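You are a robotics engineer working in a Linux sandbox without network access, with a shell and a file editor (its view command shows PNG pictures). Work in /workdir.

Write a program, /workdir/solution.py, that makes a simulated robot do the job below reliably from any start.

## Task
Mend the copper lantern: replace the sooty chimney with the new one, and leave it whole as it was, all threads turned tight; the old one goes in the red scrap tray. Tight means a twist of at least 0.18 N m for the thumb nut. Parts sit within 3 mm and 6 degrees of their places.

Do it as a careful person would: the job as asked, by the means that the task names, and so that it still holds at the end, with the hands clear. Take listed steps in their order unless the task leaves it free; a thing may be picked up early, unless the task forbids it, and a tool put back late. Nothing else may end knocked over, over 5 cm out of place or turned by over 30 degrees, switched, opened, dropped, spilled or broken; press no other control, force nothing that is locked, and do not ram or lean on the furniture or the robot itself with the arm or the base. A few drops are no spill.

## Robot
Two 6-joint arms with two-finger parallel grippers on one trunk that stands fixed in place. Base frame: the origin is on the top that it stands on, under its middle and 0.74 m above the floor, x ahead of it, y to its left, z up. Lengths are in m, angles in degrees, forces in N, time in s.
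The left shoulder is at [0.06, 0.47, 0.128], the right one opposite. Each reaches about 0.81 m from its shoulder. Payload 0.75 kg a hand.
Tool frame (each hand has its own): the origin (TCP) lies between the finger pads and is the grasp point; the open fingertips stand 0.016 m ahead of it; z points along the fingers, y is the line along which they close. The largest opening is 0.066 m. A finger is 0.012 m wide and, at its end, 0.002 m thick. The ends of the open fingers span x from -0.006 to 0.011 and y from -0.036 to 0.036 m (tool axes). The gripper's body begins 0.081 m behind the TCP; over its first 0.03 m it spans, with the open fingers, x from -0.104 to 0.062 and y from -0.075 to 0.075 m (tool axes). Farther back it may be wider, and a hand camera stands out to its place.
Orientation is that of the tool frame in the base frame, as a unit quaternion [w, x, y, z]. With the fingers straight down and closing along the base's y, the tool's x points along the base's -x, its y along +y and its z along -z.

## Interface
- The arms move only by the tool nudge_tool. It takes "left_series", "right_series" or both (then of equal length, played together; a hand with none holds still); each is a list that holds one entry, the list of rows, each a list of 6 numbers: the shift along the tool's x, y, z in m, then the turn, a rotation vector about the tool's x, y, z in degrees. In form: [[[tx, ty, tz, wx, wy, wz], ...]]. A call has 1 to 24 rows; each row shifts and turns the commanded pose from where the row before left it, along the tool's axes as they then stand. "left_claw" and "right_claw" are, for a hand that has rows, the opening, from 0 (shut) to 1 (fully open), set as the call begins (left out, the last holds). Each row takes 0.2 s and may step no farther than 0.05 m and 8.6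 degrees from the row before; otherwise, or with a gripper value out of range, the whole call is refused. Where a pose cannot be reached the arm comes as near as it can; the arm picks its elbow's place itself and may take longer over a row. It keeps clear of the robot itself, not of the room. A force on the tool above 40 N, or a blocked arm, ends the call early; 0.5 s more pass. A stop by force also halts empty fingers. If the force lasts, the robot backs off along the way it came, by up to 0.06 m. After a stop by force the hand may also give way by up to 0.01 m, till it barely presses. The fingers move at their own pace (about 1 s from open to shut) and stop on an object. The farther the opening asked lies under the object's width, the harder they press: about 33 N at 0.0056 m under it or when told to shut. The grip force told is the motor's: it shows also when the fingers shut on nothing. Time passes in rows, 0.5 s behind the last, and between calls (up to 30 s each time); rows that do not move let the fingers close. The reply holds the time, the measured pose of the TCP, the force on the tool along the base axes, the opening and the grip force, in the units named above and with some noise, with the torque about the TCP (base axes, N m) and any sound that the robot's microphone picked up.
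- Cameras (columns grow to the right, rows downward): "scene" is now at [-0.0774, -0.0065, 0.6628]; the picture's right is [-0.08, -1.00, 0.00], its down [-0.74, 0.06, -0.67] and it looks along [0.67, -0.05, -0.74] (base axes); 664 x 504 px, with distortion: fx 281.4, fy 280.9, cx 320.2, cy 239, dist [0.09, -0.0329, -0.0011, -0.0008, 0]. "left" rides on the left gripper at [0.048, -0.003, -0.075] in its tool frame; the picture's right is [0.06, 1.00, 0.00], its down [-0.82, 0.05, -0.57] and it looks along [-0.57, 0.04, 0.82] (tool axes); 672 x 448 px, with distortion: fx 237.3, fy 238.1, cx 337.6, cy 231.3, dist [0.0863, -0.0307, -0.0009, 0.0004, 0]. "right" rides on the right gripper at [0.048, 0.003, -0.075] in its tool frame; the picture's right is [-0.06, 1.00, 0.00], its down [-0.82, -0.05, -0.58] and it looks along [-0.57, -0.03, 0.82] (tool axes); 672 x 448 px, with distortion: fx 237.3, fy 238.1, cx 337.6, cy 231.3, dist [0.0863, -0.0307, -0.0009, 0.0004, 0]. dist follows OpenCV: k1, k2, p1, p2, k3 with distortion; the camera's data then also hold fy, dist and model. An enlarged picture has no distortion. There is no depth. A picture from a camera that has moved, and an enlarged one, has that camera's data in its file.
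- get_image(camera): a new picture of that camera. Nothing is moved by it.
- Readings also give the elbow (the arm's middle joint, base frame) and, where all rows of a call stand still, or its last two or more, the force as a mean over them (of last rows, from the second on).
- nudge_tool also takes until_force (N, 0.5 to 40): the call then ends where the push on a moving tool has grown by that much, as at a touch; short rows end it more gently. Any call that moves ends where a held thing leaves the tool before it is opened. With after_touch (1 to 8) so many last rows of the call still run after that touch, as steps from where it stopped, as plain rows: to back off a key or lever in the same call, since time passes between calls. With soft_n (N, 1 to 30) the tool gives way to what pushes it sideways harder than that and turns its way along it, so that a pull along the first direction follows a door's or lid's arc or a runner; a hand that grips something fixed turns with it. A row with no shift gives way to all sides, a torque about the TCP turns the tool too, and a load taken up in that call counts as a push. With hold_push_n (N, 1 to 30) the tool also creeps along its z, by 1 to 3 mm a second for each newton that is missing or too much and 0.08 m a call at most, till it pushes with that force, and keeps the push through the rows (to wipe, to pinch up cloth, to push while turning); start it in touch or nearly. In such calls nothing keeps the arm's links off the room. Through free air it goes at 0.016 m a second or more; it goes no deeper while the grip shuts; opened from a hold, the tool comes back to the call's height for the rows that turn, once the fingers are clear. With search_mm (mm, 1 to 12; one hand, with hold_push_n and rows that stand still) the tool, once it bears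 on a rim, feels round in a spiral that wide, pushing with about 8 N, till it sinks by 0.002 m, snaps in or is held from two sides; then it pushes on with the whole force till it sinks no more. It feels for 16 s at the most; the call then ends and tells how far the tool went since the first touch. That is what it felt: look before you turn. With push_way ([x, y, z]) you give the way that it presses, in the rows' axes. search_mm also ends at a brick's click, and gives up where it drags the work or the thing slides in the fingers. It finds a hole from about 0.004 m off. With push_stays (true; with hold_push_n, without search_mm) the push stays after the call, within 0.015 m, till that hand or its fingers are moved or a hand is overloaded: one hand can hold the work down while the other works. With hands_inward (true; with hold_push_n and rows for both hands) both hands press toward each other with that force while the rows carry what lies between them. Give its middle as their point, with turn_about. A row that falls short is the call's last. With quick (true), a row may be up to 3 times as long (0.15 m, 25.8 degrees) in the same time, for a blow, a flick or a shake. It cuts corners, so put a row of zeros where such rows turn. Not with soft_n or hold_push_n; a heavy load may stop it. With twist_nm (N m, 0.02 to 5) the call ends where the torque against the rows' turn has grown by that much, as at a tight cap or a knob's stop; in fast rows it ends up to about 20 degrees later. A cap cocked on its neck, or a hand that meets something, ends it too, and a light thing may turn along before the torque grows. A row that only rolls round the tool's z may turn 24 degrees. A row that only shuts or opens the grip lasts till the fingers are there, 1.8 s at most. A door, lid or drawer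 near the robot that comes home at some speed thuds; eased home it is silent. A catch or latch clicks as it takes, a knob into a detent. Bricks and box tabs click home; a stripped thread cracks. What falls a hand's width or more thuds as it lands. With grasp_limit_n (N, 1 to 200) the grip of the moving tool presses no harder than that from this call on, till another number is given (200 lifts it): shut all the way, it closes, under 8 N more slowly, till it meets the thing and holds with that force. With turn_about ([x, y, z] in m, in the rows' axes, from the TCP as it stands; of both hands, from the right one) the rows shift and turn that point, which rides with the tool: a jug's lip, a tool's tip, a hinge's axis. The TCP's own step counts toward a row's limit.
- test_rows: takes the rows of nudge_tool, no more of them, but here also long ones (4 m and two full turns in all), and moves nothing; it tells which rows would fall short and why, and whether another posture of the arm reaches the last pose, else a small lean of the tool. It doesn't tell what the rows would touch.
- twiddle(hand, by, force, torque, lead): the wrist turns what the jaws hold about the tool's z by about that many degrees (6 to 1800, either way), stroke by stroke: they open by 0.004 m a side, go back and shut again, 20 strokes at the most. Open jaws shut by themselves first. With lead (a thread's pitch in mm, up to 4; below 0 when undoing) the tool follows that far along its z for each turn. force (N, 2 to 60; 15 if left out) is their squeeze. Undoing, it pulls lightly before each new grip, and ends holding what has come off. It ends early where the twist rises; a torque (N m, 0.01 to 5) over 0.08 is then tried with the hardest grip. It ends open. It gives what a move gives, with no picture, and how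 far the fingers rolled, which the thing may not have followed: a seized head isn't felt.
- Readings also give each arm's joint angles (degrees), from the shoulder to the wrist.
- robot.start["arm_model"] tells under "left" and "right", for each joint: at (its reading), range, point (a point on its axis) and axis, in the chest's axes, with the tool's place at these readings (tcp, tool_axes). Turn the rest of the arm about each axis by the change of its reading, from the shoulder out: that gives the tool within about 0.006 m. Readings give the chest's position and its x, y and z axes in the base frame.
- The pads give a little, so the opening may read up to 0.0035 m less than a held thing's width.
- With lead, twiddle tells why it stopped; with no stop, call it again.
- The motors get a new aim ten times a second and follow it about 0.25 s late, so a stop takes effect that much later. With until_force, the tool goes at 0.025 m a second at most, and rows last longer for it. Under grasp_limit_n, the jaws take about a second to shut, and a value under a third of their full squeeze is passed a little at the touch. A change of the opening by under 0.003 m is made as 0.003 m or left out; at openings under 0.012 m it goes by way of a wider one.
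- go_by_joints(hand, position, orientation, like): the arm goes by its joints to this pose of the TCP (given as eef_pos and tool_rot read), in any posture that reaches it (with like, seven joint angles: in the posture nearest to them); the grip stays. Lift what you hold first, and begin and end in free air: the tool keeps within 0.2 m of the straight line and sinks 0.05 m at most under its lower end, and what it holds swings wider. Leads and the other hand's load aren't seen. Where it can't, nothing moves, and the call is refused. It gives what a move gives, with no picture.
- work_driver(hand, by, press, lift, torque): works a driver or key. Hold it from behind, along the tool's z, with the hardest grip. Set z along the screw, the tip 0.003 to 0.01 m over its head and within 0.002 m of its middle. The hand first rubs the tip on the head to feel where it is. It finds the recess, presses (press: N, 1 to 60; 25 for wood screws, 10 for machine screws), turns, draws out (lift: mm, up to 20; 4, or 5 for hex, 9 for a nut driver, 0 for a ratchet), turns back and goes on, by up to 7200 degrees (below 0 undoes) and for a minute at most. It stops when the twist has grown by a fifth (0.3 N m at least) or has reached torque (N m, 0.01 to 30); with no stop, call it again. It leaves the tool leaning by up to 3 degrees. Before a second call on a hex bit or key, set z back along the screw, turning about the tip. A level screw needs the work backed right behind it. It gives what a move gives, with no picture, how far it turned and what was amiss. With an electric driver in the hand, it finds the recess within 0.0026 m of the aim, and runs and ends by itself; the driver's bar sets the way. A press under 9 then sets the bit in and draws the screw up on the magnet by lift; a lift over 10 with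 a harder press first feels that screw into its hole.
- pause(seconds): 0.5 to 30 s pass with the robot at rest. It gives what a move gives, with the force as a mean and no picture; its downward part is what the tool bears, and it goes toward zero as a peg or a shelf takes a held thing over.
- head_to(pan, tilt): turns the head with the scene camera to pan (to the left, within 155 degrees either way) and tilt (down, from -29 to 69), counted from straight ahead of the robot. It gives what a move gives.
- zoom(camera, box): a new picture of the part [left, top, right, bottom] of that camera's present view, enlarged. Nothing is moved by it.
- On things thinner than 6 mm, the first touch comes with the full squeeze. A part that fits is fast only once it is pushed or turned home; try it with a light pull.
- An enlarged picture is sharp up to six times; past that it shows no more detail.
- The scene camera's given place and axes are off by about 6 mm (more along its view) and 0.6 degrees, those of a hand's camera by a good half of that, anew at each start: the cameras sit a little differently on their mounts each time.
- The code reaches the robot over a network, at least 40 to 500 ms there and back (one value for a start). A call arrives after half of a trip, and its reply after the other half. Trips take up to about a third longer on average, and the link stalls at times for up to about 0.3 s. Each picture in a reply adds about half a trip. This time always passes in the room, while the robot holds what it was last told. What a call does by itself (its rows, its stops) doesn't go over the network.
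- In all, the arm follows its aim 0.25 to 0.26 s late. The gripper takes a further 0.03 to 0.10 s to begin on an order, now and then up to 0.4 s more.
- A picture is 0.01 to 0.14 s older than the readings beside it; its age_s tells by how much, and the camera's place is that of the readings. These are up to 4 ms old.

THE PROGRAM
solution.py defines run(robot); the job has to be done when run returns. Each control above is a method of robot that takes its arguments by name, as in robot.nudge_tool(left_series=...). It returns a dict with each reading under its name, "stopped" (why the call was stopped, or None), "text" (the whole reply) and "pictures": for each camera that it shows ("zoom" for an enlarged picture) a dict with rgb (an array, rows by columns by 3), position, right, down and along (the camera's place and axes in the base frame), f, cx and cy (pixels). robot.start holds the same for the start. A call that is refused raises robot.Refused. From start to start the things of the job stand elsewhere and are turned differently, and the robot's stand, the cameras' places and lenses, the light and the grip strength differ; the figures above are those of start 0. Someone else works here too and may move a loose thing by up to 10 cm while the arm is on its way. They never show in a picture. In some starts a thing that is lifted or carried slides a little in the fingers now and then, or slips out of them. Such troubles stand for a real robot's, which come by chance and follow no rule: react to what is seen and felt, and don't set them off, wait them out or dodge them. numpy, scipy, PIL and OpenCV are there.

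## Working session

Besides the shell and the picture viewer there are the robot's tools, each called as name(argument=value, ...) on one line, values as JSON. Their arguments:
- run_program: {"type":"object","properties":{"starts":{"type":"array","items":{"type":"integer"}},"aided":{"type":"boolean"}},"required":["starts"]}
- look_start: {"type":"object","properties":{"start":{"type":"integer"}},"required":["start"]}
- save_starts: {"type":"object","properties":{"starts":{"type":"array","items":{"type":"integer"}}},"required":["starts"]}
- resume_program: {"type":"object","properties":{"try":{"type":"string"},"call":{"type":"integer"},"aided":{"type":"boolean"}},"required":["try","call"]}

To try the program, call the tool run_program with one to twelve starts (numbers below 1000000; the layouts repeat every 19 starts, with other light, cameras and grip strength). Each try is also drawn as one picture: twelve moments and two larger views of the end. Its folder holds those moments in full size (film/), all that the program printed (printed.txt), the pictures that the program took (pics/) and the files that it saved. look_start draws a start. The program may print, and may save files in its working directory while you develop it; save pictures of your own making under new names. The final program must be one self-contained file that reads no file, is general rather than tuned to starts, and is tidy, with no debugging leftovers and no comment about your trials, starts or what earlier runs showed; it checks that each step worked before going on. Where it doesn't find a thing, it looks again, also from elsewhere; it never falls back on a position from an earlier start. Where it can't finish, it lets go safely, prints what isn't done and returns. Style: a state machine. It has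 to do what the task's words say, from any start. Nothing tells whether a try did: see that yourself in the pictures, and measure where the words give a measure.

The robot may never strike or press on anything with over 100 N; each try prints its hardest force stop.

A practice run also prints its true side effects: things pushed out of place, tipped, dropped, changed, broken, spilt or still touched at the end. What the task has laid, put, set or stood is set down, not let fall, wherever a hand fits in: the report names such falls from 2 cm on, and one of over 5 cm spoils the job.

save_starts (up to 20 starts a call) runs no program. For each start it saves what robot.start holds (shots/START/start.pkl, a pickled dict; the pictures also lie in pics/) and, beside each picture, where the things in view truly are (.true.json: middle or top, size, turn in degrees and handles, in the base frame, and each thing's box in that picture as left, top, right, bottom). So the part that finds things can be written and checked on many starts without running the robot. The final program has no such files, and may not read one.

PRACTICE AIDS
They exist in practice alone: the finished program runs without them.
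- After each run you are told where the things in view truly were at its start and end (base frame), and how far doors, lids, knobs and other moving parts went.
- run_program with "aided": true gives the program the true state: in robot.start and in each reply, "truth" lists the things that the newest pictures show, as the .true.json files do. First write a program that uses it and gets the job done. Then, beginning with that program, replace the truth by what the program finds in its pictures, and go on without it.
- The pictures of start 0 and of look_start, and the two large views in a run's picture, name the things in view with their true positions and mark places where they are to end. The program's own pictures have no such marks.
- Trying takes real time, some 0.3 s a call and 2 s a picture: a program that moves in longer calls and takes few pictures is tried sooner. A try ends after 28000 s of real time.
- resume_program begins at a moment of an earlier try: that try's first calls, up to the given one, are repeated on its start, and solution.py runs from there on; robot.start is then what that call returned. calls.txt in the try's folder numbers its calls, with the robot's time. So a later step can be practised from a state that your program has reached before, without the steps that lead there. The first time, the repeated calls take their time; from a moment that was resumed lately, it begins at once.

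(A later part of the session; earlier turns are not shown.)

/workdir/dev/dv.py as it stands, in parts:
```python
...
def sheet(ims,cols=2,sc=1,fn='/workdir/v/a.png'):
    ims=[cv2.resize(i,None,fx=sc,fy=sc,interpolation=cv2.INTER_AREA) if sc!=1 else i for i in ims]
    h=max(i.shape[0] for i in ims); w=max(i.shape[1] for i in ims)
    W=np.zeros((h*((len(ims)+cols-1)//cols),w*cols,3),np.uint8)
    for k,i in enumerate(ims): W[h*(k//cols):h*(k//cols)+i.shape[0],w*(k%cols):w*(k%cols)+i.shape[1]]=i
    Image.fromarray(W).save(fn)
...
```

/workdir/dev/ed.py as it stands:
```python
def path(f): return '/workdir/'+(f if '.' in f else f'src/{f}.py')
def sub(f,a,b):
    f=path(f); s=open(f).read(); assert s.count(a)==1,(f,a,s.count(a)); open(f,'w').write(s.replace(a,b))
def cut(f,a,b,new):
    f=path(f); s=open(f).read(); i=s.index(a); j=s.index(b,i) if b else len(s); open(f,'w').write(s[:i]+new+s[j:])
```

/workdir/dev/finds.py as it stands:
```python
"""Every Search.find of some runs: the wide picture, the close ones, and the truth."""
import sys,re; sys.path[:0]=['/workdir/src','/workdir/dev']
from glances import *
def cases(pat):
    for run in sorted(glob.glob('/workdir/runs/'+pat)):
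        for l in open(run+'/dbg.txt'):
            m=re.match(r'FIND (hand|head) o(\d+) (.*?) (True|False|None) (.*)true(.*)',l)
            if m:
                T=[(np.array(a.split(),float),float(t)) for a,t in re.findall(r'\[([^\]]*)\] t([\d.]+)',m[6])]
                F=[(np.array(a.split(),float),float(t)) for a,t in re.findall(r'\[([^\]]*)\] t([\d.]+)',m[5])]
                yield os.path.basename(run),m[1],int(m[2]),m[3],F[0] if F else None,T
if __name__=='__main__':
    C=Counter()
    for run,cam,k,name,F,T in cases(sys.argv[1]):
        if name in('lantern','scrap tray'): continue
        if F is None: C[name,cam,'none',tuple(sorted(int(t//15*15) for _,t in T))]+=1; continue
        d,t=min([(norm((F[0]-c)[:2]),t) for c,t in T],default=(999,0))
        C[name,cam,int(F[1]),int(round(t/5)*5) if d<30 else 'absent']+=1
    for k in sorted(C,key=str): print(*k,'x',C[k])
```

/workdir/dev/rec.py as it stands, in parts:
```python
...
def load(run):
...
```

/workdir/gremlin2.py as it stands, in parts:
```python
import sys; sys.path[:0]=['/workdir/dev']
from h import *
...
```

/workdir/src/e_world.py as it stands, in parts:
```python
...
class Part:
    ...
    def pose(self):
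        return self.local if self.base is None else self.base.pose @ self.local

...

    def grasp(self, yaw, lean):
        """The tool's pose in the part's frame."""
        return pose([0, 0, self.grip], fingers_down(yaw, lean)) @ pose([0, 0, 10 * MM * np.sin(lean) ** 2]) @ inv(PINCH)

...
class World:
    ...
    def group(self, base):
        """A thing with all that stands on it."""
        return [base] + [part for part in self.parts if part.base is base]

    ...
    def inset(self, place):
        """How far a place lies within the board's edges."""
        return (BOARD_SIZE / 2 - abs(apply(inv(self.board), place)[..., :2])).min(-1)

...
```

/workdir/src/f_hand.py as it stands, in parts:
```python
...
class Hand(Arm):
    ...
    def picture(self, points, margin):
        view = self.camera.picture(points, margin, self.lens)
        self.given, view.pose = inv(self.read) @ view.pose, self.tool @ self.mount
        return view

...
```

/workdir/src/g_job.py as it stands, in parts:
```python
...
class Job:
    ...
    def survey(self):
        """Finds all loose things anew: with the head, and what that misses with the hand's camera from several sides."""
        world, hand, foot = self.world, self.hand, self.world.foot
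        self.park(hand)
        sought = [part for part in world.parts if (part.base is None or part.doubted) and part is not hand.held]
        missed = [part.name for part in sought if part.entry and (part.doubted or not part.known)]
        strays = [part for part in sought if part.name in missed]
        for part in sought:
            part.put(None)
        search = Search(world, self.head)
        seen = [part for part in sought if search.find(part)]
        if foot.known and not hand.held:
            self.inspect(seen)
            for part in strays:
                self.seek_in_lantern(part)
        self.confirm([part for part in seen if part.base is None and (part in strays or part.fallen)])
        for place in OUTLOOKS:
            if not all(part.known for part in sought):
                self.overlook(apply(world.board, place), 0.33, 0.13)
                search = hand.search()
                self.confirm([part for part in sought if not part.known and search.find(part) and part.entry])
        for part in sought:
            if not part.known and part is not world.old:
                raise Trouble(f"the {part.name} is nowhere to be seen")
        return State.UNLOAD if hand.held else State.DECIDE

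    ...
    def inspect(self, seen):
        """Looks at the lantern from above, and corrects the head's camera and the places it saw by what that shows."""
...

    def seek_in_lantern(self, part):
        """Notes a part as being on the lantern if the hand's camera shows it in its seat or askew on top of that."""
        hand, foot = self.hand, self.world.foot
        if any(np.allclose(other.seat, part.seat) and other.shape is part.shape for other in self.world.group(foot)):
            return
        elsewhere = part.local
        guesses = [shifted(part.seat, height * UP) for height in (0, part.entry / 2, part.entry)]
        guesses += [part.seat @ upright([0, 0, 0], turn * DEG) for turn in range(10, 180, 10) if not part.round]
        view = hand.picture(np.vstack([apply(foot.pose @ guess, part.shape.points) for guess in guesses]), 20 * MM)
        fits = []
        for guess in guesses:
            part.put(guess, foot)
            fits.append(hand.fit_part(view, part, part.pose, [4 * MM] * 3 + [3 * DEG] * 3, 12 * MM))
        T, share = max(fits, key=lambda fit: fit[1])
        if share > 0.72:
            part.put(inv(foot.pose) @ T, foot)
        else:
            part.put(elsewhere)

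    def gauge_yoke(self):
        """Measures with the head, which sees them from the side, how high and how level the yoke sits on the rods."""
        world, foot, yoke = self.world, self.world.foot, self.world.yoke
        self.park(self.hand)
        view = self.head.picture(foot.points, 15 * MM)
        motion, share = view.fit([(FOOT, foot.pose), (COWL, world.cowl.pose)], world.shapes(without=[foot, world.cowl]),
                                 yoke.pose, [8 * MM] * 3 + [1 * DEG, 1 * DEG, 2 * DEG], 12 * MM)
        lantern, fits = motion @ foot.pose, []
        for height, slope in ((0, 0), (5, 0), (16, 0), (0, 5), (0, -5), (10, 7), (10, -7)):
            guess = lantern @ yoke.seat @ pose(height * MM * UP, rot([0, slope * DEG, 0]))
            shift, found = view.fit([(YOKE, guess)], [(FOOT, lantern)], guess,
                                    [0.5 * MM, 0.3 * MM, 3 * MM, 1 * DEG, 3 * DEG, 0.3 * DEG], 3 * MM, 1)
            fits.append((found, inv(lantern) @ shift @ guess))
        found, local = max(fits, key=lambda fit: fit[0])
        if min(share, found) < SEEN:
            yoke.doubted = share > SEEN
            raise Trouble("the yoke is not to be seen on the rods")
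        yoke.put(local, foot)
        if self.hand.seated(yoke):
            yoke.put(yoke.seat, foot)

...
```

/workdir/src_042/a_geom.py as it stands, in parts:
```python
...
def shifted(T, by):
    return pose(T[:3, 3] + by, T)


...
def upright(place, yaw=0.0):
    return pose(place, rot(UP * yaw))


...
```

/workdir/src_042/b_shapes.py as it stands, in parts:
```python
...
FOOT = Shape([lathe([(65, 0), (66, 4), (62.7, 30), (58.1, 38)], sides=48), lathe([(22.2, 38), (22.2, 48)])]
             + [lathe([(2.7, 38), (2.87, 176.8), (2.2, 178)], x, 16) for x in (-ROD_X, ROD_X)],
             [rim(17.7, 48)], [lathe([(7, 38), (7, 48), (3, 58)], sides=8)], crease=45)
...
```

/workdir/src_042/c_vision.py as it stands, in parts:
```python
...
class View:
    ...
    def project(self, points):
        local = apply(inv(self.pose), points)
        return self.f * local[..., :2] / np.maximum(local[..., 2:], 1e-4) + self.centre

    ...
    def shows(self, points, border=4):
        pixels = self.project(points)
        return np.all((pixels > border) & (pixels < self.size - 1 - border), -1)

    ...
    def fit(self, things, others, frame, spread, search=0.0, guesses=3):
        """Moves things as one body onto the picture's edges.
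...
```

```bash
cd /workdir; python - <<'E'
import sys; sys.path[:0]=['/workdir/dev']
from ed import *
sub('g_job','''            self.inspect(seen)
            for part in strays:
                self.seek_in_lantern(part)
''','''            side = self.lantern_view(self.head)
            self.inspect(seen)
            for part in strays:
                self.seek_in_lantern(part, side)
''')
cut('g_job','    def seek_in_lantern(','    def gauge_yoke(','''    def lantern_view(self, camera):
        """A picture of the lantern, with the camera's pose in the frame of its foot."""
        foot = self.world.foot
        view = camera.picture(foot.points, 30 * MM)
        view.pose = inv(foot.pose) @ view.pose
        return view

    def seek_in_lantern(self, part, side):
        """Notes a part as being on the lantern if it shows in or askew on its seat, both from above and in the view side."""
        hand, foot = self.hand, self.world.foot
        stack = self.world.group(foot)[1:]
        if any(np.allclose(other.seat, part.seat) and other.shape is part.shape for other in stack):
            return
        others = [(FOOT, np.eye(4))] + [(other.shape, other.local) for other in stack]
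        fingers = hand.fingers(inv(foot.pose) @ hand.tool, hand.width)
        above, fits = self.lantern_view(hand), []
        for T in part.landings():
            T = above.fit([(part.shape, T)], others + fingers, T, [4 * MM] * 3 + [3 * DEG] * 3, 12 * MM)[0] @ T
            motion, share = side.fit([(part.shape, T)], others, T, [1.5 * MM, 1.5 * MM, 3 * MM] + [2 * DEG] * 3)
            T = motion @ T
            motion, again = above.fit([(part.shape, T)], others + fingers, T, [1 * MM] * 3 + [1 * DEG] * 3)
            fits.append((min(share, again), motion @ T))
        share, T = max(fits, key=lambda fit: fit[0])
        if share > 0.72:
            part.put(T, foot)

''')
sub('e_world','''    def grasp(self, yaw, lean):
''','''    def landings(self):
        """Poses on the foot in which the part may end when it falls back toward its seat."""
        poses = [shifted(self.seat, height * UP) for height in (0, self.entry / 2, self.entry)]
        if not self.round:
            return poses + [self.seat @ upright([0, 0, 0], turn * DEG) for turn in range(10, 180, 10)]
        return poses + [poses[1] @ pose(axes=rot(rot(UP * turn * DEG)[:, 0] * 12 * DEG)) for turn in range(0, 360, 60)]

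    def grasp(self, yaw, lean):
''')
E
cat gremlin2.py; cat full.py; cat dev/h.py; cat gr.sh; cat ov.sh
```

```text
import sys; sys.path[:0]=['/workdir/dev']
from h import *
G=dict(doom=None,n=0)
def picked(A,r,part,grasp):
    lo,hi={NUT:(52,75),YOKE:(8,90)}.get(part.shape,(8,75))
    G['doom']=G['rng'].uniform(lo,hi)*MM if A.held and not part.fallen and G['rng'].random()<(.1 if G.get('last') is part else G['p'].get(part.shape,.6)) else None
wrapm(Hand,'pick_up',picked)
follow=Arm.follow
def spoil(A,track,**o):
    if A.held and G['doom'] is not None and traceback.extract_stack()[-2].name=='sweep':
        P=np.array([(A.chain.forward(j)@A.held.local)[:2,3] for j in [A.joints]+list(track)]); d=np.linalg.norm(P-A.world.foot.pose[:2,3],axis=1)-G['doom']
        c=np.flatnonzero(d[:-1]*d[1:]<0)
        if len(c):
            k=int(c[0]); J=[A.joints]+list(track); G['doom']=None
            follow(A,list(track[:k])+[J[k]+(J[k+1]-J[k])*d[k]/(d[k]-d[k+1])],**o)
            G['last']=p=A.held; G['n']+=1
            print('GREMLIN',p.name,((inv(A.world.foot.pose)@p.pose)[:3,3]/MM).round(),'tilt',round(tilt(p.pose)/DEG))
            A.relax(3,opening=A.width+6*MM); A.relax(5,opening=0)
            raise Trouble(f"gremlin {G['n']}")
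    follow(A,track,**o)
Arm.follow=spoil
def run(robot):
    G.update(doom=None,n=0,rng=np.random.default_rng(int(robot.start['pictures']['scene']['rgb'].sum())),p={NUT:.2,YOKE:.3,COWL:.4,GLOBE:.5})
    robot,J=resume(robot); S['most']=16
    def stop(): raise AssertionError('enough')
    J.__class__.run_down=lambda J:stop()
    try: J.run(State.DECIDE if J.ready else State.PREPARE)
    except Exception: flush('end'); print(traceback.format_exc()[-1500:])
import sys; sys.path[:0]=['/workdir/dev']
from h import *
def run(robot):
    robot,J=resume(robot)
    try: J.run(State.DECIDE if J.ready else State.PREPARE)
    except Exception: flush('end'); print(traceback.format_exc()[-1500:])
"""Dev harness: traces hands, saves overlays, checkpoints."""
import sys,pickle,time,traceback; sys.path[:0]=['/workdir/src','/workdir/dev']
from g_job import *
import c_vision
from rec import Rec
from PIL import Image
np.set_printoptions(suppress=True,linewidth=200,precision=1)
LIMIT=float(open('/workdir/dev/limit').read())
S=dict(k=0,fits=[],views=None,robot=None)
def f6(g): return np.r_[g[:3]/MM,g[3:]/DEG].round(1)
def wrapm(cls,name,after=None,before=None):
    f=getattr(cls,name)
    def g(self,*a,**k):
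        if before: before(self,*a,**k)
        r=None
        try: r=f(self,*a,**k); return r
        finally:
            if after: after(self,r,*a,**k)
    setattr(cls,name,g)
def sent(A,r,aims,opening=None,**o):
    assert A.reply['time']<S.setdefault('t0',A.reply['time'])+LIMIT,'time limit'
    R=A.reply; who=[f.name for f in traceback.extract_stack() if f.name not in('g','sent','follow','inch')][-2:]
    ex=[l for l in R['text'].split('\n') if not l.startswith(('left_','right_','time','chest','head','right joints','left joints'))]
    print(f"  #{S['robot'].n} {R['time']} {A.name[0]} {'/'.join(who)} {len(aims)}",(A.tool[:3,3]/MM).round(1),'lag',((A.joints-A.aim)/DEG).round(1),'F',A.force,'Tz',A.torque[2],'w',round(A.width/MM,1),*ex)
def fitted(v,r,things,others,frame,spread,search=0,*a,**k):
    if r is not None: S['fits'].append((v,v.pose.copy(),things,others,frame,spread,search,r))
def flush(tag):
    F=S['fits']; S['fits']=[]
    if not F: return
    v=F[-1][0]; im=v.rgb.copy(); keep=v.pose; best={}
    for f in F:
        key=tuple(id(t[0]) for t in f[2])
        if f[0] is v and (key not in best or f[-1][1]>best[key][-1][1]): best[key]=f
    rec=[]
    for (_,P,things,others,frame,spread,search,(M,sh)),col in zip(best.values(),[(0,255,0),(0,255,255),(255,0,255)]*3):
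        v.pose=P; p,_=v.edge_points([(s,M@T) for s,T in things],others,spacing=5)
        for u in np.round(v.project(p)).astype(int): im[u[1],u[0]]=col
        tag+=f' {sh:.2f}'; print('      fit',S['k'],len(p),round(sh,2),f6(gap(frame,M@frame)))
        nm=lambda L:[(NAMES.get(id(s)),T) for s,T in L]
        rec.append(dict(pose=P,things=nm(things),others=nm(others),frame=frame,spread=spread,search=search,M=M,share=sh))
    v.pose=keep
    cv2.putText(im,f"{S['k']} {tag}",(3,14),0,0.5,(255,255,0),1)
    Image.fromarray(im).save(f"o{S['k']:03d}.jpg",quality=92,subsampling=0)
    pickle.dump(dict(k=S['k'],tag=tag,call=S['robot'].n,png=cv2.imencode('.png',v.rgb)[1],f=v.f,centre=v.centre,fits=rec),S['views']); S['views'].flush()
    S['k']+=1
def looked(A,r,part,*a,**k):
    flush(part.name); t=getattr(S['robot'],'last',{}).get('truth')
    if t:
        p=A.held or part; L=[x for x in (t['things'] if isinstance(t,dict) else t) if 'centre' in x]; c=apply(p.pose,p.shape.middle)
        M=sorted([x for x in L if p.name in x['name'] and 'leaf' not in x['name']],key=lambda x:norm(c-x['centre']))[:1]+[x for x in L if x['name']=='lantern foot' and p is not A.world.foot]
        print('      true',*[f"{(np.array(x['centre'])/MM).round().astype(int)} t{x.get('tilt')}" for x in M])
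    print('    look',part.name,(part.pose[:3,3]/MM).round(1),round(bearing(part.pose[:3,0])/DEG,1),'dq',(A.chain.offsets[1:]/DEG).round(1),
      *(['held',(A.held.local[:3,3]/MM).round(1),(A.held.local[:2,2]/DEG).round(1),'to seat',f6(gap(A.held.seat,inv(A.world.foot.pose)@A.held.pose))[:3]] if A.held else []),*(['local',f6(gap(part.seat,part.local))[:3],round(tilt(part.local)/DEG,1)] if part.base is A.world.foot else []))
import b_shapes
NAMES={id(v):k for k,v in vars(b_shapes).items() if isinstance(v,Shape)}
for k in(-1,1): NAMES[id(FINGERS[k])]=f'FINGERS[{k}]'; NAMES[id(FINGER_EDGES[k])]=f'FINGER_EDGES[{k}]'
wrapm(Arm,'send',sent); wrapm(View,'fit',fitted); wrapm(Hand,'look',looked)
wrapm(Hand,'calibrate',lambda A,r:(flush('calib'),print('calib',f6(gap(A.given,A.mount)))))
def t0(*a,**k): S['t']=time.process_time()
wrapm(Hand,'travel',lambda A,r,*a,**k:print('    travel',round(time.process_time()-S['t'],1),'s'),t0)
wrapm(Hand,'pick',None,lambda A,p,y,l:print('PICK',p.name,(p.pose[:3,3]/MM).round(),'yaw',round(wrap(bearing((p.pose@p.grasp(y,0))[:3,0])+np.pi-A.outward(p.pose))/DEG),'lean',round(l/DEG)))
wrapm(Hand,'place',None,lambda A,g,y,b=None:print('PLACE',A.held.name,(g[:3,3]/MM).round(),b and b.name,'yaw',round(wrap(bearing(((b.pose@g) if b else g)[:3,0])+y-A.outward((b.pose@g) if b else g))/DEG)))
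for n in('pull','push'): wrapm(Hand,n,None,lambda A,g:print('SLIDE',(A.world.foot.pose[:3,3]/MM).round(),'to',(g[:3,3]/MM).round()))
for n in('unscrew','run_down','tighten'):
    if hasattr(Hand,n): wrapm(Hand,n,None,lambda A,p,*a,n=n:print(n.upper(),round(p.seat[0,3]/MM)))
def truths(p):
    t=S['robot'].last.get('truth'); t=t['things'] if isinstance(t,dict) else t or []
    return [f"{(np.array(x['centre'])/MM).round().astype(int)} t{x.get('tilt')}" for x in t if 'centre' in x and p.name in x['name'] and 'leaf' not in x['name']]
wrapm(Search,'find',lambda s,r,p:(flush('find '+p.name),print('FIND','hand' if isinstance(s.camera,Hand) else 'head',f"o{S['k']-1}",p.name,r,*([(apply(p.pose,p.shape.middle)/MM).round().astype(int),f't{tilt(p.pose)/DEG:.0f}'] if r else []),'true',*truths(p))))
wrapm(Hand,'gather',lambda A,r,p:print('GATHER',p.name,'lean',round(np.arccos(-A.tool[2,2])/DEG),'w',A.width))
wrapm(Hand,'let_go',None,lambda A,l,b:l is None and print('UNLOADED',A.held.name,(A.held.pose[:3,3]/MM).round(),'tilt',round(tilt(A.held.pose)/DEG)))
wrapm(Camera,'picture',None,lambda *a:flush('-'))
class P(pickle.Pickler):
    def persistent_id(s,o):
        if o is S['robot']: return 'robot'
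        if isinstance(o,Shape): return NAMES[id(o)]
class U(pickle.Unpickler):
    def persistent_load(s,n): return S['robot'] if n=='robot' else eval(n)
View.__getstate__=lambda v:{k:x for k,x in vars(v).items() if k not in('rgb','tones')}
def keep(obj):
    n=S['robot'].n; P(open(f'{n}.st','wb')).dump(obj); print('KEEP',n)
def begin(robot,state=None):
    S['robot']=robot=Rec(robot); sys.stdout=open('dbg.txt','w',buffering=1); S['views']=open('views.pkl','wb'); S['k']=0; S.pop('t0',0); S['rec']=0
    if not state: return robot,None
    robot.n=int(state.split('/')[1])
    return robot,U(open(f'/workdir/runs/{state}.st','rb')).load()
def from_truth(W,robot):
    T={t['name']:t for t in (robot.start['truth']['things'] if isinstance(robot.start['truth'],dict) else robot.start['truth'])}
    for p,n in ((W.foot,'brass yoke'),(W.new,'new chimney'),(W.tray,'scrap')): p.put(upright([*T[n].get('centre',T[n].get('top'))[:2],.01],T[n]['yaw']*DEG))
def snap(R,part,tag='snap'):
    g=R.world.group(part)
    v=R.picture(np.vstack([apply(p.pose,p.shape.points) for p in g]),10*MM)
    v.fit([(p.shape,p.pose) for p in g],R.world.shapes(g)+R.fingers(R.tool,R.width),pose(apply(part.pose,part.shape.middle)),[6*MM]*3+[1*DEG]*3,10*MM); flush(tag+' '+part.name)

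def entered(J):
    flush('-')
    if S['robot'] is not None and S.get('views'): keep(J)
wrapm(Job,'decide',lambda J,r:print('=====',r and r.name,J.hand.reply['time'],'cpu',round(time.process_time())),entered)
for n in('survey','recover','give_up'): wrapm(Job,n,None,lambda J,n=n:print('=====',n,J.hand.reply['time']))
def counted(J):
    S['rec']=S.get('rec',0)+1; assert S['rec']<S.get('most',10),'too many troubles'
wrapm(Job,'recover',None,counted)
wrapm(Job,'gauge_yoke',lambda J,r:(flush('gauge'),print('GAUGE',f6(gap(J.world.yoke.seat,J.world.yoke.local)),[(x['centre'][2],x['tilt']) for x in (lambda t:t['things'] if isinstance(t,dict) else t or [])(S['robot'].last.get('truth')) if 'yoke' in x['name']])))
wrapm(Hand,'shake_down',None,lambda *a:print('SHAKE'))
wrapm(Search,'misses',lambda s,r,p:r and print('MISSES',p.name))
wrapm(Hand,'turn_nut',lambda A,r,n,a,firm=False:r is not None and print('    twist',round(a/DEG),round(r,3),'h',round(A.above_seat(n)/MM,2)))
def resume(robot):
    import glob
    t=robot.start['time']
    if t<1: robot,_=begin(robot); return robot,Job(robot)
    C=[]
    for f in sorted(glob.glob('/workdir/runs/*/*.st'),reverse=True):
        try: r=U(open(f,'rb')).load().hand.reply
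        except Exception: continue
        C.append((max(abs(r['time']-t)-8,0)+300*norm(np.subtract(r['right_eef_pos'],robot.start['right_eef_pos'])),f[14:-3]))
    m,name=min(C,key=lambda c:round(c[0],2)); print('resumed',name,round(m,2))
    robot,J=begin(robot,name)
    for p,q in zip(J.world.parts,World().parts): vars(p).update({k:v for k,v in vars(q).items() if k not in('base','local','doubted','fallen','yaw')})
    for k,v in dict(ready=True,regrip=False,drags={},tightened=[],troubles=Counter()).items(): vars(J).setdefault(k,v)
    vars(J.hand).setdefault('free_twists',[])
    return robot,J
#!/bin/bash
# drops of a gremlin run
for d in /workdir/runs/$1*; do n=$(basename $d); echo "== $n"; /workdir/lg.sh $n | awk '
/^GREMLIN/ {name=($2=="thumb")?"nut":$2; printf "\n%s", $0; k=0; next}
/^FIND/ {if (name!="" && index($0,name) && k<'${2:-5}') {k++; s=$0; sub(/FIND /,"",s); printf " | %s", s}; next}
/^(GATHER|UNLOADED)/ {k=0; printf " | %s", $0; next}
/^[A-Z_]+: / {if ($0 !~ /gremlin/ && $0!=last) printf " | %s", substr($0,1,70); last=$0}
/^Assert|Error/ {printf " | %s", $0}' | sed -E 's/thumb nut|chimney//g; s/ True//g; s/\.( |\])/\1/g; s/  +/ /g; s/GREMLIN/G/'; echo; done
#!/bin/bash
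# overview of a run
/workdir/lg.sh $1 | grep -E "^(KEEP|=====|PICK|PLACE|GREMLIN|GATHER|UNLOADED|SLIDE|MISSES|GAUGE|SHAKE|[A-Z_]+:|Not done|The lantern|Assert|Trace)" | sed -E 's/ cpu [0-9]+//; s/===== //; s/KEEP /#/; s/\.[0-9]?( |\]|$)/\1/g; s/thumb //; s/ lean 0//' | tr '\n' ';' | sed 's/;#/\n#/g'; echo
```

```bash
cd /workdir; cat dev/evs.py; cat dev/mkset.py; ls -la v/*.pkl; ls runs | sed 's/_start.*//' | uniq -c | tail -15; df -h /workdir | tail -1
```

```text
"""Replays Search.find on the offline cases. args: set [filter words] ; env V=1 draws the wrong ones, A=1 lists all."""
from finds import *
import dv,time
def view(pf,T):
    p=dict(pf[0]); p['rgb']=np.array(Image.open(pf[1]).convert('RGB')); v=View(p); v.pose=T; return v
class Cam:
    def __init__(s,c): s.c=c; s.wide=None
    def picture(s,points,margin):
        c=s.c
        if s.wide is None: s.wide=s.last=view(c['wide'],c['pose']); return s.wide
        for pf in c['close']:
            v=view(pf,c['pose'])
            if v.shows(points,25).all(): s.last=v; return v
        w=s.wide; px=w.project(np.vstack([points+margin*e for e in np.vstack([np.eye(3),-np.eye(3)])]))
        k=min(2.8,*(w.size/np.ptp(px,axis=0))); o=(px.min(0)+px.max(0))/2*k-w.size/2
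        p=dict(c['wide'][0],rgb=cv2.warpAffine(w.rgb,np.array([[k,0,-o[0]],[0,k,-o[1]]]),tuple(w.size),flags=cv2.INTER_CUBIC),f=w.f*k,cx=w.centre[0]*k-o[0],cy=w.centre[1]*k-o[1])
        s.last=v=View(p); v.pose=c['pose']; return v
def setup(c):
    W=World(); W.board=c['board']; W.tray.put(c['tray'])
    part=next(p for p in W.parts if p.name==c['name']); part.put(None)
    others=[(eval(n),T) for n,T in c['others']]; W.shapes=lambda without=():others
    cam=Cam(c); return W,part,cam,Search(W,cam),others
def fold(name,t): return min(t,180-t) if 'chimney' in name or name=='globe' else t
def one(ic):
    i,c=ic; tag=f"#{i}# {c['run'][2:].replace('_start','s')} o{c['k']} {c['cam']} {c['name']}"
    if not all(any(w in tag for w in ws.split(',')) for ws in sys.argv[2:]): return None
    W,part,cam,S,others=setup(c); S.cover=[(MAST,np.eye(4))]*(c['cam']=='hand'); t0=time.process_time(); r=S.find(part); dt=time.process_time()-t0; im=None
    if r:
        m=apply(part.pose,part.shape.middle)/MM; d,t,z=min((norm((m-p)[:2]),t,p[2]) for p,t in c['T']); f=tilt(part.pose)/DEG
        res='absent' if d>35 else 'ok' if abs(fold(c['name'],f)-fold(c['name'],t))<(9 if c['cam']=='hand' else 20) and part.fallen==(fold(c['name'],t)>9) else 'wrong'
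        txt=f"got {f:.0f} true {t:.0f} d {d:.0f} dz {m[2]-z:.0f}"
    else: res,txt='none' if min(p[2] for p,t in c['T'])>-9 else 'ok',str([(p.astype(int).tolist(),int(t)) for p,t in c['T']])+(' (was found)' if c['F'] else '')
    if res!='ok' or os.environ.get('A'):
        im=dv.draw(cam.last,[(part.shape,part.pose)],others) if r else cam.last.rgb.copy()
        if r:
            px=cam.last.project(part.points); mid=(px.min(0)+px.max(0))/2; h=max(np.ptp(px,axis=0).max()*.8,50); im=cv2.getRectSubPix(im,(int(2*h),)*2,tuple(mid.round()+.5))
        im=cv2.resize(im,(250,250),interpolation=cv2.INTER_AREA if len(im)>250 else cv2.INTER_NEAREST); cv2.putText(im,f"{i} {c['cam']} {res} {txt[:16]}",(3,14),0,0.42,(255,255,0),1)
    return c,tag,res,txt,dt,im
if __name__=='__main__':
    from multiprocessing import Pool
    cv2.setNumThreads(1); C=Counter(); ims=[]; D={}
    for c,tag,res,txt,dt,im in filter(None,Pool(2).map(one,list(enumerate(pickle.load(open(f'/workdir/v/{sys.argv[1]}.pkl','rb')))),2)):
        C[c['name'],c['cam'],res]+=1; D.setdefault((c['name'],c['cam']),[]).append(dt)
        if im is not None: print(tag,res,txt); ims.append(im)
    for k in sorted(D): print(*k,{x[2]:C[x] for x in C if x[:2]==k},'cpu',round(np.mean(D[k]),1),round(max(D[k]),1))
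    if ims: dv.sheet(ims[:24],min(6,len(ims)))
"""Collects the finds of some runs as offline cases."""
from finds import *
import dv
out=[]; cache={}; done=set()
for run,cam,k,name,F,T in cases(sys.argv[1]):
    if name in('lantern','scrap tray') or not T: continue
    if run not in cache:
        R='/workdir/runs/'+run; cache={run:(dv.views(run),*pictures(R),sorted(int(os.path.basename(f)[:-3]) for f in glob.glob(R+'/*.st')))}; seen=[]
    V,L,P,ST=cache[run]; d=V.get(k)
    if d is None or not d['tag'].startswith('find '+name): continue
    n=d['call']; zs=[m for m in sorted(P) if m<=n and 'box' in P[m][0]]
    want='scene' if cam=='head' else 'right'
    if not zs or zs[-1]!=n or P[n][0]['camera']!=want or (run,k) in done: continue
    done.add((run,k)); wide=n
    while wide-1 in zs and P[wide-1][0]['camera']==want: wide-=1
    if abs(json.load(open(P[wide][3][:-3]+'json'))['f']-P[wide][1]['f'])>.2: print('skip',run,k); continue
    pose_=d['fits'][-1]['pose']
    key=(cam,name,str([((c/4).round(),t) for c,t in T]),str((pose_[:3,3]*30).round()),F and tuple((F[0][:2]/30).round()))
    if key in seen: continue
    seen.append(key)
    J=U(open(f'/workdir/runs/{run}/{max([s for s in ST if s<=n] or ST[:1])}.st','rb')).load()
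    close=[]
    for m in sorted(P):
        if m>wide:
            if m!=(close or [wide])[-1]+1 or P[m][0]['camera']!=want: break
            close.append(m)
    pic=lambda m:(P[m][1],P[m][3])
    out.append(dict(run=run,cam=cam,k=k,name=name,F=F,T=T,pose=pose_,wide=pic(wide),close=[pic(m) for m in close],others=d['fits'][-1]['others'],board=J.world.board,tray=J.world.tray.local))
pickle.dump(out,open(sys.argv[2],'wb')); print(len(out),Counter((c['name'],c['cam']) for c in out))
-rw-r--r-- 1 agent agent   206723 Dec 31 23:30 v/kin.pkl
-rw-r--r-- 1 agent agent  2830736 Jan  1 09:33 v/route.pkl
-rw-r--r-- 1 agent agent 20039284 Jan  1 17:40 v/seek42.pkl
-rw-r--r-- 1 agent agent   855937 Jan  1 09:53 v/set37.pkl
-rw-r--r-- 1 agent agent  1255739 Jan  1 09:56 v/set37_hyp.pkl
-rw-r--r-- 1 agent agent   866843 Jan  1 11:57 v/set38.pkl
-rw-r--r-- 1 agent agent   597529 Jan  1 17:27 v/set42.pkl
-rw-r--r-- 1 agent agent  3815990 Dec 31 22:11 v/soot.pkl
      1 028
      1 029
      4 030
      4 031
      7 032
      1 033
      1 034
      8 035
      7 036
     12 037
     10 038
     10 039
      8 040
      3 041
      8 042
/dev/vda        252G  5.1G   77G   7% /
```

```bash
cd /workdir; cat src/d_arm.py; cat src/a_geom.py | sed -n 1,92p
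```

```text
from c_vision import *
# ----------------------------------------------------------------------------
# The arms
# ----------------------------------------------------------------------------

JOINTS = [0, 1, 3, 4, 5, 6]
WIDEST = 66 * MM
LEAST_ELBOW = 20 * DEG
USUAL_SAG = np.radians([0, 1.0, 0.9, 0, -0.1, 0])

# How far the joints may truly be off their readings (variances): throughout, and from posture to posture.
LASTING_ERROR = np.diag(np.radians([0, 0.6, 0.7, 2.5, 2.2, 1.7]) ** 2)
PASSING_ERROR = np.diag(np.radians([0, 0.15, 0.15, 0.4, 0.4, 0.4]) ** 2)


class Trouble(Exception):
    """A step did not work out."""


class Chain:
    """The kinematics of one arm whose joints are off their readings by offsets."""

    def __init__(self, start, name):
        model, chest = start["arm_model"][name], np.array(start["chest position"])
        self.rest, self.offsets = np.radians(model["at"])[JOINTS], np.zeros(6)
        self.low, self.high = (np.radians(model["range"])[JOINTS] + [2 * DEG, -2 * DEG]).T
        self.low[2] = LEAST_ELBOW
        self.points = np.array(model["point"])[JOINTS] + chest
        self.axes = unit(np.array(model["axis"])[JOINTS])
        self.tool = pose(model["tcp"] + chest, Rotation.from_matrix(np.array(model["tool_axes"]).T).as_matrix())
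        self.shoulder, elbow, wrist = self.points[[1, 2, 4]]
        self.lengths = norm(elbow - self.shoulder), norm(wrist - elbow)
        self.wrist = apply(inv(self.tool), wrist)
        self.zero = self.rest[:3] - self.angles_to(wrist)

    def angles_to(self, wrist):
        way, (a, b) = wrist - self.shoulder, self.lengths
        d = norm(way)
        return np.array([self.axes[0, 2] * bearing(way),
                         np.arccos(way[2] / d) - np.arccos((a * a + d * d - b * b) / (2 * a * d)),
                         np.arccos((d * d - a * a - b * b) / (2 * a * b))])

    def links(self, joints):
        """The tool's pose, and a point on each joint's axis and its direction."""
        T, points, axes = np.eye(4), [], []
        for point, axis, angle in zip(self.points, self.axes, joints + self.offsets - self.rest):
            points.append(apply(T, point))
            axes.append(T[:3, :3] @ axis)
            turn = rot(axis * angle)
            T = T @ pose(point - turn @ point, turn)
        return T @ self.tool, np.array(points), np.array(axes)

    def forward(self, joints):
        return self.links(joints)[0]

    def jacobian(self, joints, point=(0, 0, 0)):
        T, points, axes = self.links(joints)
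        return np.vstack([np.cross(axes, apply(T, point) - points).T, axes.T])

    def spare_reach(self, target):
        return sum(self.lengths) - norm(apply(target, self.wrist) - self.shoulder)

    def inverse(self, target, like=None):
        """The joints that reach the target with the elbow up, and with the wrist bent the same way as in like; or None."""
        if not 0 < self.spare_reach(target) < 0.48:
            return None
        joints = np.r_[self.zero + self.angles_to(apply(target, self.wrist)), 0, 0, 0]
        straight, _, axes = self.links(joints - self.offsets)
        signs = np.sign(np.einsum("ij,ji->i", axes[3:], straight[:3, [2, 1, 2]]))
        joints[3:] = signs * Rotation.from_matrix(straight[:3, :3].T @ target[:3, :3]).as_euler("ZYZ")
        if abs(joints[3]) > 110 * DEG if like is None else like[4] < 0:
            joints[3:] = wrap(joints[3:] * [1, -1, 1] + [np.pi, 0, np.pi])
        joints -= self.offsets
        joints += np.linalg.lstsq(self.jacobian(joints), gap(self.forward(joints), target), rcond=1e-3)[0]
        return joints if np.all((joints > self.low) & (joints < self.high)) else None


class Arm:
    """Drives one arm. Each joint rests within its play of aim + sag; both are learnt as it moves."""

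    def __init__(self, robot, name):
        self.robot, self.name = robot, name
        self.motors, self.chain = Chain(robot.start, name), Chain(robot.start, name)
        self.take(robot.start)
        self.aim = self.joints - USUAL_SAG
        self.sag = USUAL_SAG.copy()
        self.play = np.radians([0.3, 0.55, 0.3, 0.1, 0.1, 0.3])
        self.errors = self.next_errors = np.zeros(6), LASTING_ERROR

    def take(self, reply):
        self.reply = reply
        joints = np.radians(reply[self.name + "_joint angles"])[JOINTS]
        miss = reply[self.name + "_eef_pos"] - self.motors.forward(joints)[:3, 3]
        rate = self.motors.jacobian(joints)[:3]
        self.joints = joints + rate.T @ np.linalg.solve(rate @ rate.T + 0.005 * np.eye(3), miss)
        self.read = self.motors.forward(self.joints)
        self.width, self.squeeze = reply[self.name + "_grip_width"], reply[self.name + "_gripper_force"]
        self.force = np.array(reply[self.name + "_contact_force"])
        self.torque = np.array(reply[self.name + "_wrist_torque"])

    @property
    def tool(self):
        return self.chain.forward(self.joints)

    def correct(self, point, miss):
        """Sets the joints' offsets so that a point that rides with the tool rises and tilts by miss (a Kalman step)."""
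        mean, doubt = self.errors
        rates = self.chain.jacobian(self.joints, point)[2:5]
        gain = rates.T @ np.linalg.inv(rates @ (doubt + PASSING_ERROR) @ rates.T)
        step = gain @ (miss + rates @ (self.chain.offsets - mean))
        self.chain.offsets = mean + (doubt + PASSING_ERROR) @ step
        self.next_errors = mean + doubt @ step, doubt - doubt @ gain @ rates @ doubt + 0.03 * PASSING_ERROR

    def move_on(self):
        """Keeps what the last correction in this posture says about the lasting offsets, and drops the rest."""
        self.errors = self.next_errors
        self.chain.offsets = self.errors[0]

    def joints_for(self, tool, near=True):
        joints = self.chain.inverse(tool, self.joints if near else None)
        if joints is None:
            raise Trouble("a pose is out of reach")
        return joints

    def send(self, aims, opening=None, **options):
        """Commands these joint angles, one row each."""
        if opening is not None:
            options[self.name + "_claw"] = float(np.clip(opening / WIDEST, 0, 1))
        for first in range(0, len(aims), 24):
            batch = [self.aim] + list(aims[first:first + 24])
            poses = [self.motors.forward(joints) for joints in batch]
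            steps = [inv(a) @ b for a, b in zip(poses, poses[1:])]
            options[self.name + "_series"] = [[np.r_[step[:3, 3], rotvec(step) / DEG].tolist() for step in steps]]
            self.take(self.robot.nudge_tool(**options))
            self.aim = batch[-1]
            if self.reply["stopped"]:
                self.aim = self.joints.copy()
                raise Trouble(self.reply["stopped"])
            if "out of reach" in self.reply["text"]:
                self.aim = self.joints - self.sag
                raise Trouble("the arm fell short of a pose")

    def jump(self, joints):
        """Commands a posture that is close by outright, so that the aim is known whatever it was."""
        read = self.motors.forward(joints)
        x, y, z, w = Rotation.from_matrix(read[:3, :3]).as_quat()
        self.take(self.robot.go_by_joints(hand=self.name, position=read[:3, 3].tolist(), orientation=[w, x, y, z],
                                          like=np.insert(joints / DEG, 2, 0).tolist()))
        self.aim, self.sag = joints, USUAL_SAG.copy()

    def learn(self, before):
        moved, lag = self.joints - before, self.joints - self.aim
        share = 0.0 if abs(moved).max() > 5 * DEG else 0.35
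        for j in range(6):
            way = np.sign(moved[j]) if abs(moved[j]) > 0.12 * DEG else np.sign(self.sag[j] - lag[j])
            extra = way * (self.sag[j] - lag[j]) - self.play[j]
            if abs(moved[j]) > 0.12 * DEG or extra > 0:
                self.sag[j] -= 0.7 * (1 - share) * way * extra
                self.play[j] = np.clip(self.play[j] + 0.7 * share * extra, 0, 2 * DEG)

    def follow(self, track, **options):
        """Leads the joints along a track of close postures, each aimed at from the far side of its play."""
        before = last = self.joints
        aims = [self.aim]
        for joints in track:
            way = np.sign(joints - last)
            aims.append(np.where(abs(joints - last) > 1e-6, joints - self.sag + way * self.play, aims[-1]))
            last = joints
        self.send(aims[1:], **options)
        self.learn(before)

    def sweep(self, joints, speed=0.035, **options):
        """Goes to a posture, all joints together. Rows cannot lead through a straight wrist, so it jumps past that."""
        start, way = self.joints, joints - self.joints
        if start[4] * joints[4] < 0:
            before, after = np.clip((abs(start[4]) + np.array([-8, 8]) * DEG) / abs(way[4]), 0, 1)
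            self.sweep(start + before * way, speed, **options)
            self.jump(start + after * way)
            way = joints - self.joints
        rates = [self.chain.jacobian(self.joints + part * way) @ way for part in np.linspace(0, 1, 5)]
        rows = max(max(norm(rate[:3]) / speed, norm(rate[3:]) / (6.5 * DEG)) for rate in rates)
        self.follow([self.joints + part * way for part in eased(rows)], **options)

    def glide(self, target, speed=0.012, **options):
        """Goes to a pose in a straight line."""
        start = self.tool
        way = gap(start, target)
        rows = max(norm(way[:3]) / speed, norm(way[3:]) / (5 * DEG))
        self.follow([self.joints_for(between(start, target, share)) for share in eased(rows)], **options)

    def inch(self, target):
        """One small move toward the target, leaving alone the joints that need not move."""
        weights = np.array([1 / (0.2 * MM)] * 2 + [1 / (0.4 * MM)] + [1 / (0.5 * DEG)] * 3)
        jacobian = weights[:, None] * self.chain.jacobian(self.joints)
        miss = weights * gap(self.tool, target)
        free = np.ones(6, bool)
        for _ in range(2):
            step, part = np.zeros(6), jacobian[:, free]
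            step[free] = np.linalg.solve(part.T @ part + np.eye(free.sum()) / (1.5 * DEG) ** 2, part.T @ miss)
            free &= np.abs(step) > 0.03 * DEG
        aim = np.where(step != 0, self.joints + step - self.sag + np.sign(step) * self.play, self.aim)
        self.send([self.aim + 0.7 * (aim - self.aim), aim])

    def settle(self, target, across=0.6 * MM, along=1.0 * MM, tries=8):
        """Closes in on a pose in free air, to within these distances across and along the vertical."""
        for _ in range(tries):
            miss = gap(self.tool, target)
            if norm(miss[:2]) < across and abs(miss[2]) < along and norm(miss[3:]) < 0.8 * DEG:
                return
            before = self.joints
            if norm(miss[:3]) > 6 * MM or norm(miss[3:]) > 3 * DEG:
                self.glide(target)
            else:
                self.inch(target)
                self.learn(before)

    def relax(self, rows=2, **options):
        """Stays, with each joint's aim in the middle of its play so that the tool presses on nothing."""
        self.send([self.joints - self.sag] * rows, **options)

    def roll(self, angle, rate=20 * DEG, **options):
        count = int(np.ceil(abs(angle) / rate))
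        self.send([self.aim + np.eye(6)[5] * angle * (k + 1) / count for k in range(count)], **options)


def eased(rows):
    """Shares of a way that takes about that many rows at full speed, starting and ending gently."""
    speeds = np.r_[0.4, np.ones(max(int(np.ceil(rows - 1)), 0)), 0.5, 0.15]
    return np.cumsum(speeds) / speeds.sum()
"""Mends the copper lantern: takes it apart, scraps the sooty chimney, fits the new one and builds it up again."""
from collections import Counter
from enum import Enum, auto
from functools import lru_cache

import cv2
import numpy as np
from scipy.sparse.csgraph import dijkstra
from scipy.spatial import ConvexHull, cKDTree
from scipy.spatial.transform import Rotation

MM = 0.001
DEG = np.pi / 180
UP = np.array([0.0, 0.0, 1.0])
FLAT = np.array([1.0, 1.0, 0.0])


# ----------------------------------------------------------------------------
# Poses (4 x 4 matrices; m and radians)
# ----------------------------------------------------------------------------

def rot(vector):
    return cv2.Rodrigues(np.array(vector, float))[0]


def rotvec(matrix):
    return Rotation.from_matrix(matrix[:3, :3]).as_rotvec()


def pose(place=(0, 0, 0), axes=None):
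    T = np.eye(4)
    T[:3, 3] = place
    if axes is not None:
        T[:3, :3] = axes[:3, :3]
    return T


def inv(T):
    return pose(-T[:3, :3].T @ T[:3, 3], T[:3, :3].T)


def apply(T, points):
    return np.asarray(points, float) @ T[:3, :3].T + T[:3, 3]


def shifted(T, by):
    return pose(T[:3, 3] + by, T)


def norm(vector):
    return float(np.linalg.norm(vector))


def unit(vectors):
    return vectors / np.maximum(np.linalg.norm(vectors, axis=-1, keepdims=True), 1e-12)


def wrap(angle, period=2 * np.pi):
    return (angle + period / 2) % period - period / 2


def bearing(vector):
    return float(np.arctan2(vector[1], vector[0]))


def tilt(T):
    return float(np.arccos(np.clip(T[2, 2], -1, 1)))


def upright(place, yaw=0.0):
    return pose(place, rot(UP * yaw))


def fingers_down(yaw, lean=0.0):
    """Tool axes with the camera facing along yaw and the fingers leaning that way from straight down."""
    return rot(UP * yaw) @ rot([0, -lean, 0]) @ np.diag([-1.0, 1.0, -1.0])


def gap(start, end):
    """The shift and the turn, in the base's axes, that lead from one pose to another."""
    return np.r_[end[:3, 3] - start[:3, 3], rotvec(end[:3, :3] @ start[:3, :3].T)]


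def between(start, end, share):
    way = share * gap(start, end)
    return pose(start[:3, 3] + way[:3], rot(way[3:]) @ start[:3, :3])


def grid(length, width, pitch):
    """Level points all over a rectangle around the origin."""
    xs, ys = (np.linspace(-size / 2, size / 2, round(size / pitch) + 1) for size in (length, width))
    return np.array([[x, y, 0.0] for x in xs for y in ys])
```

```bash
cd /workdir; python - <<'E'
import sys; sys.path[:0]=['/workdir/dev']
sys.argv=['x','set42']
from evs import *
ims=[]
for nm in('set37','set38','set42'):
  for i,c in enumerate(pickle.load(open(f'/workdir/v/{nm}.pkl','rb'))):
    W=World(); W.board=c['board']
    P=[(p,t) for p,t in c['T'] if W.inset(p*MM)<8*MM and p[2]>-9]
    if not P: continue
    v=view(c['wide'],c['pose']); p,t=P[0]; px=v.project(p*MM)
    if not v.shows(p*MM): continue
    key=(c['run'],c['name'],c['cam'],tuple((p/20).round()))
    if key in [k for k,_ in ims]: continue
    print(nm,i,c['run'],c['cam'],c['name'],p.round(),t,round(W.inset(p*MM)/MM),bool(c['F']))
    im=cv2.resize(cv2.getRectSubPix(v.rgb,(100,100),tuple(px)),(200,200)); cv2.putText(im,f"{nm[3:]} {i} {c['cam']}",(3,14),0,0.42,(255,255,0),1); ims.append((key,im))
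dv.sheet([i for k,i in ims],7)
E
```

```text
Traceback (most recent call last):
  File "<stdin>", line 10, in <module>
  File "/workdir/dev/evs.py", line 5, in view
    p=dict(pf[0]); p['rgb']=np.array(Image.open(pf[1]).convert('RGB')); v=View(p); v.pose=T; return v
                                     ~~~~~~~~~~^^^^^^^
FileNotFoundError: [Errno 2] No such file or directory: '/workdir/runs/037_start11/pics/1376_zoom.png'
```

View /workdir/v/a.png

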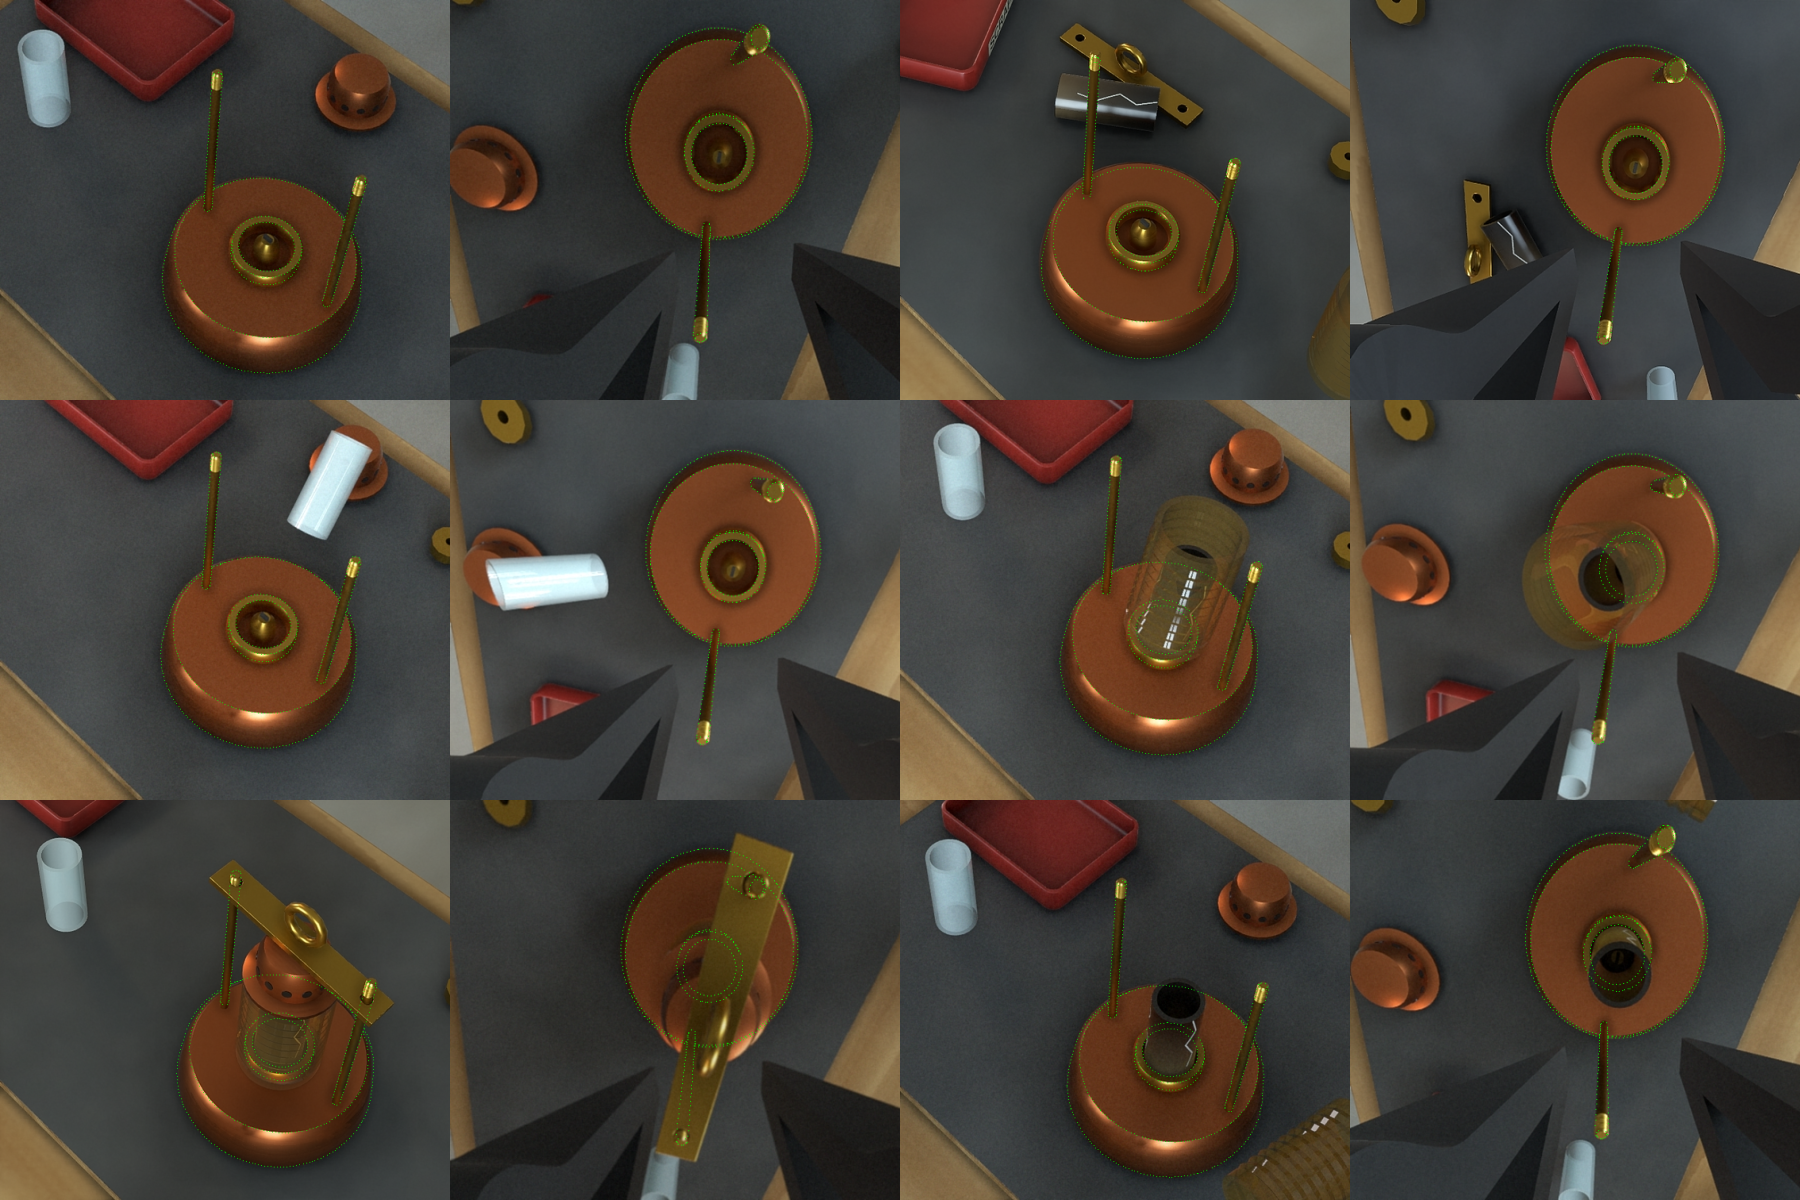

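```bash
cd /workdir; for r in 037 038 039 040 041 042; do echo $r $(ls runs/$r*/pics/*.png 2>/dev/null | wc -l); done; cat > dev/offb.py <<'E'
import sys; sys.path[:0]=['/workdir/dev']
sys.argv=['x','set42']
from evs import *
ims=[]
for nm in('set38','set42'):
  for i,c in enumerate(pickle.load(open(f'/workdir/v/{nm}.pkl','rb'))):
    W=World(); W.board=c['board']
    P=[(p,t) for p,t in c['T'] if W.inset(p*MM)<8*MM and p[2]>-9]
    if not P or not os.path.exists(c['wide'][1]): continue
    v=view(c['wide'],c['pose']); p,t=P[0]; px=v.project(p*MM)
    if not v.shows(p*MM): continue
    key=(c['run'],c['name'],c['cam'],tuple((p/20).round()))
    if key in [k for k,_ in ims]: continue
    print(nm,i,c['run'],c['cam'],c['name'],p.round(),t,round(W.inset(p*MM)/MM),bool(c['F']))
    im=cv2.resize(cv2.getRectSubPix(v.rgb,(120,120),tuple(px)),(240,240)); cv2.putText(im,f"{nm[3:]} {i} {c['cam']}",(3,14),0,0.42,(255,255,0),1); ims.append((key,im))
dv.sheet([i for k,i in ims],6)
E
python dev/offb.py
```

```text
037 0
038 0
039 0
040 1545
041 199
042 1802
set42 18 042_start130 head sooty chimney [ 90. -29.  22.] 80.0 -21 True
set42 22 042_start131 head cowl [ 456. -171.   29.] 38.0 -15 False
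set42 26 042_start131 hand cowl [ 456. -171.   29.] 38.0 -15 False
set42 108 042_start136 hand globe [146.  69.  28.] 90.0 -53 False
set42 119 042_start137 head thumb nut [  60. -355.   10.] 38.0 -127 True
```

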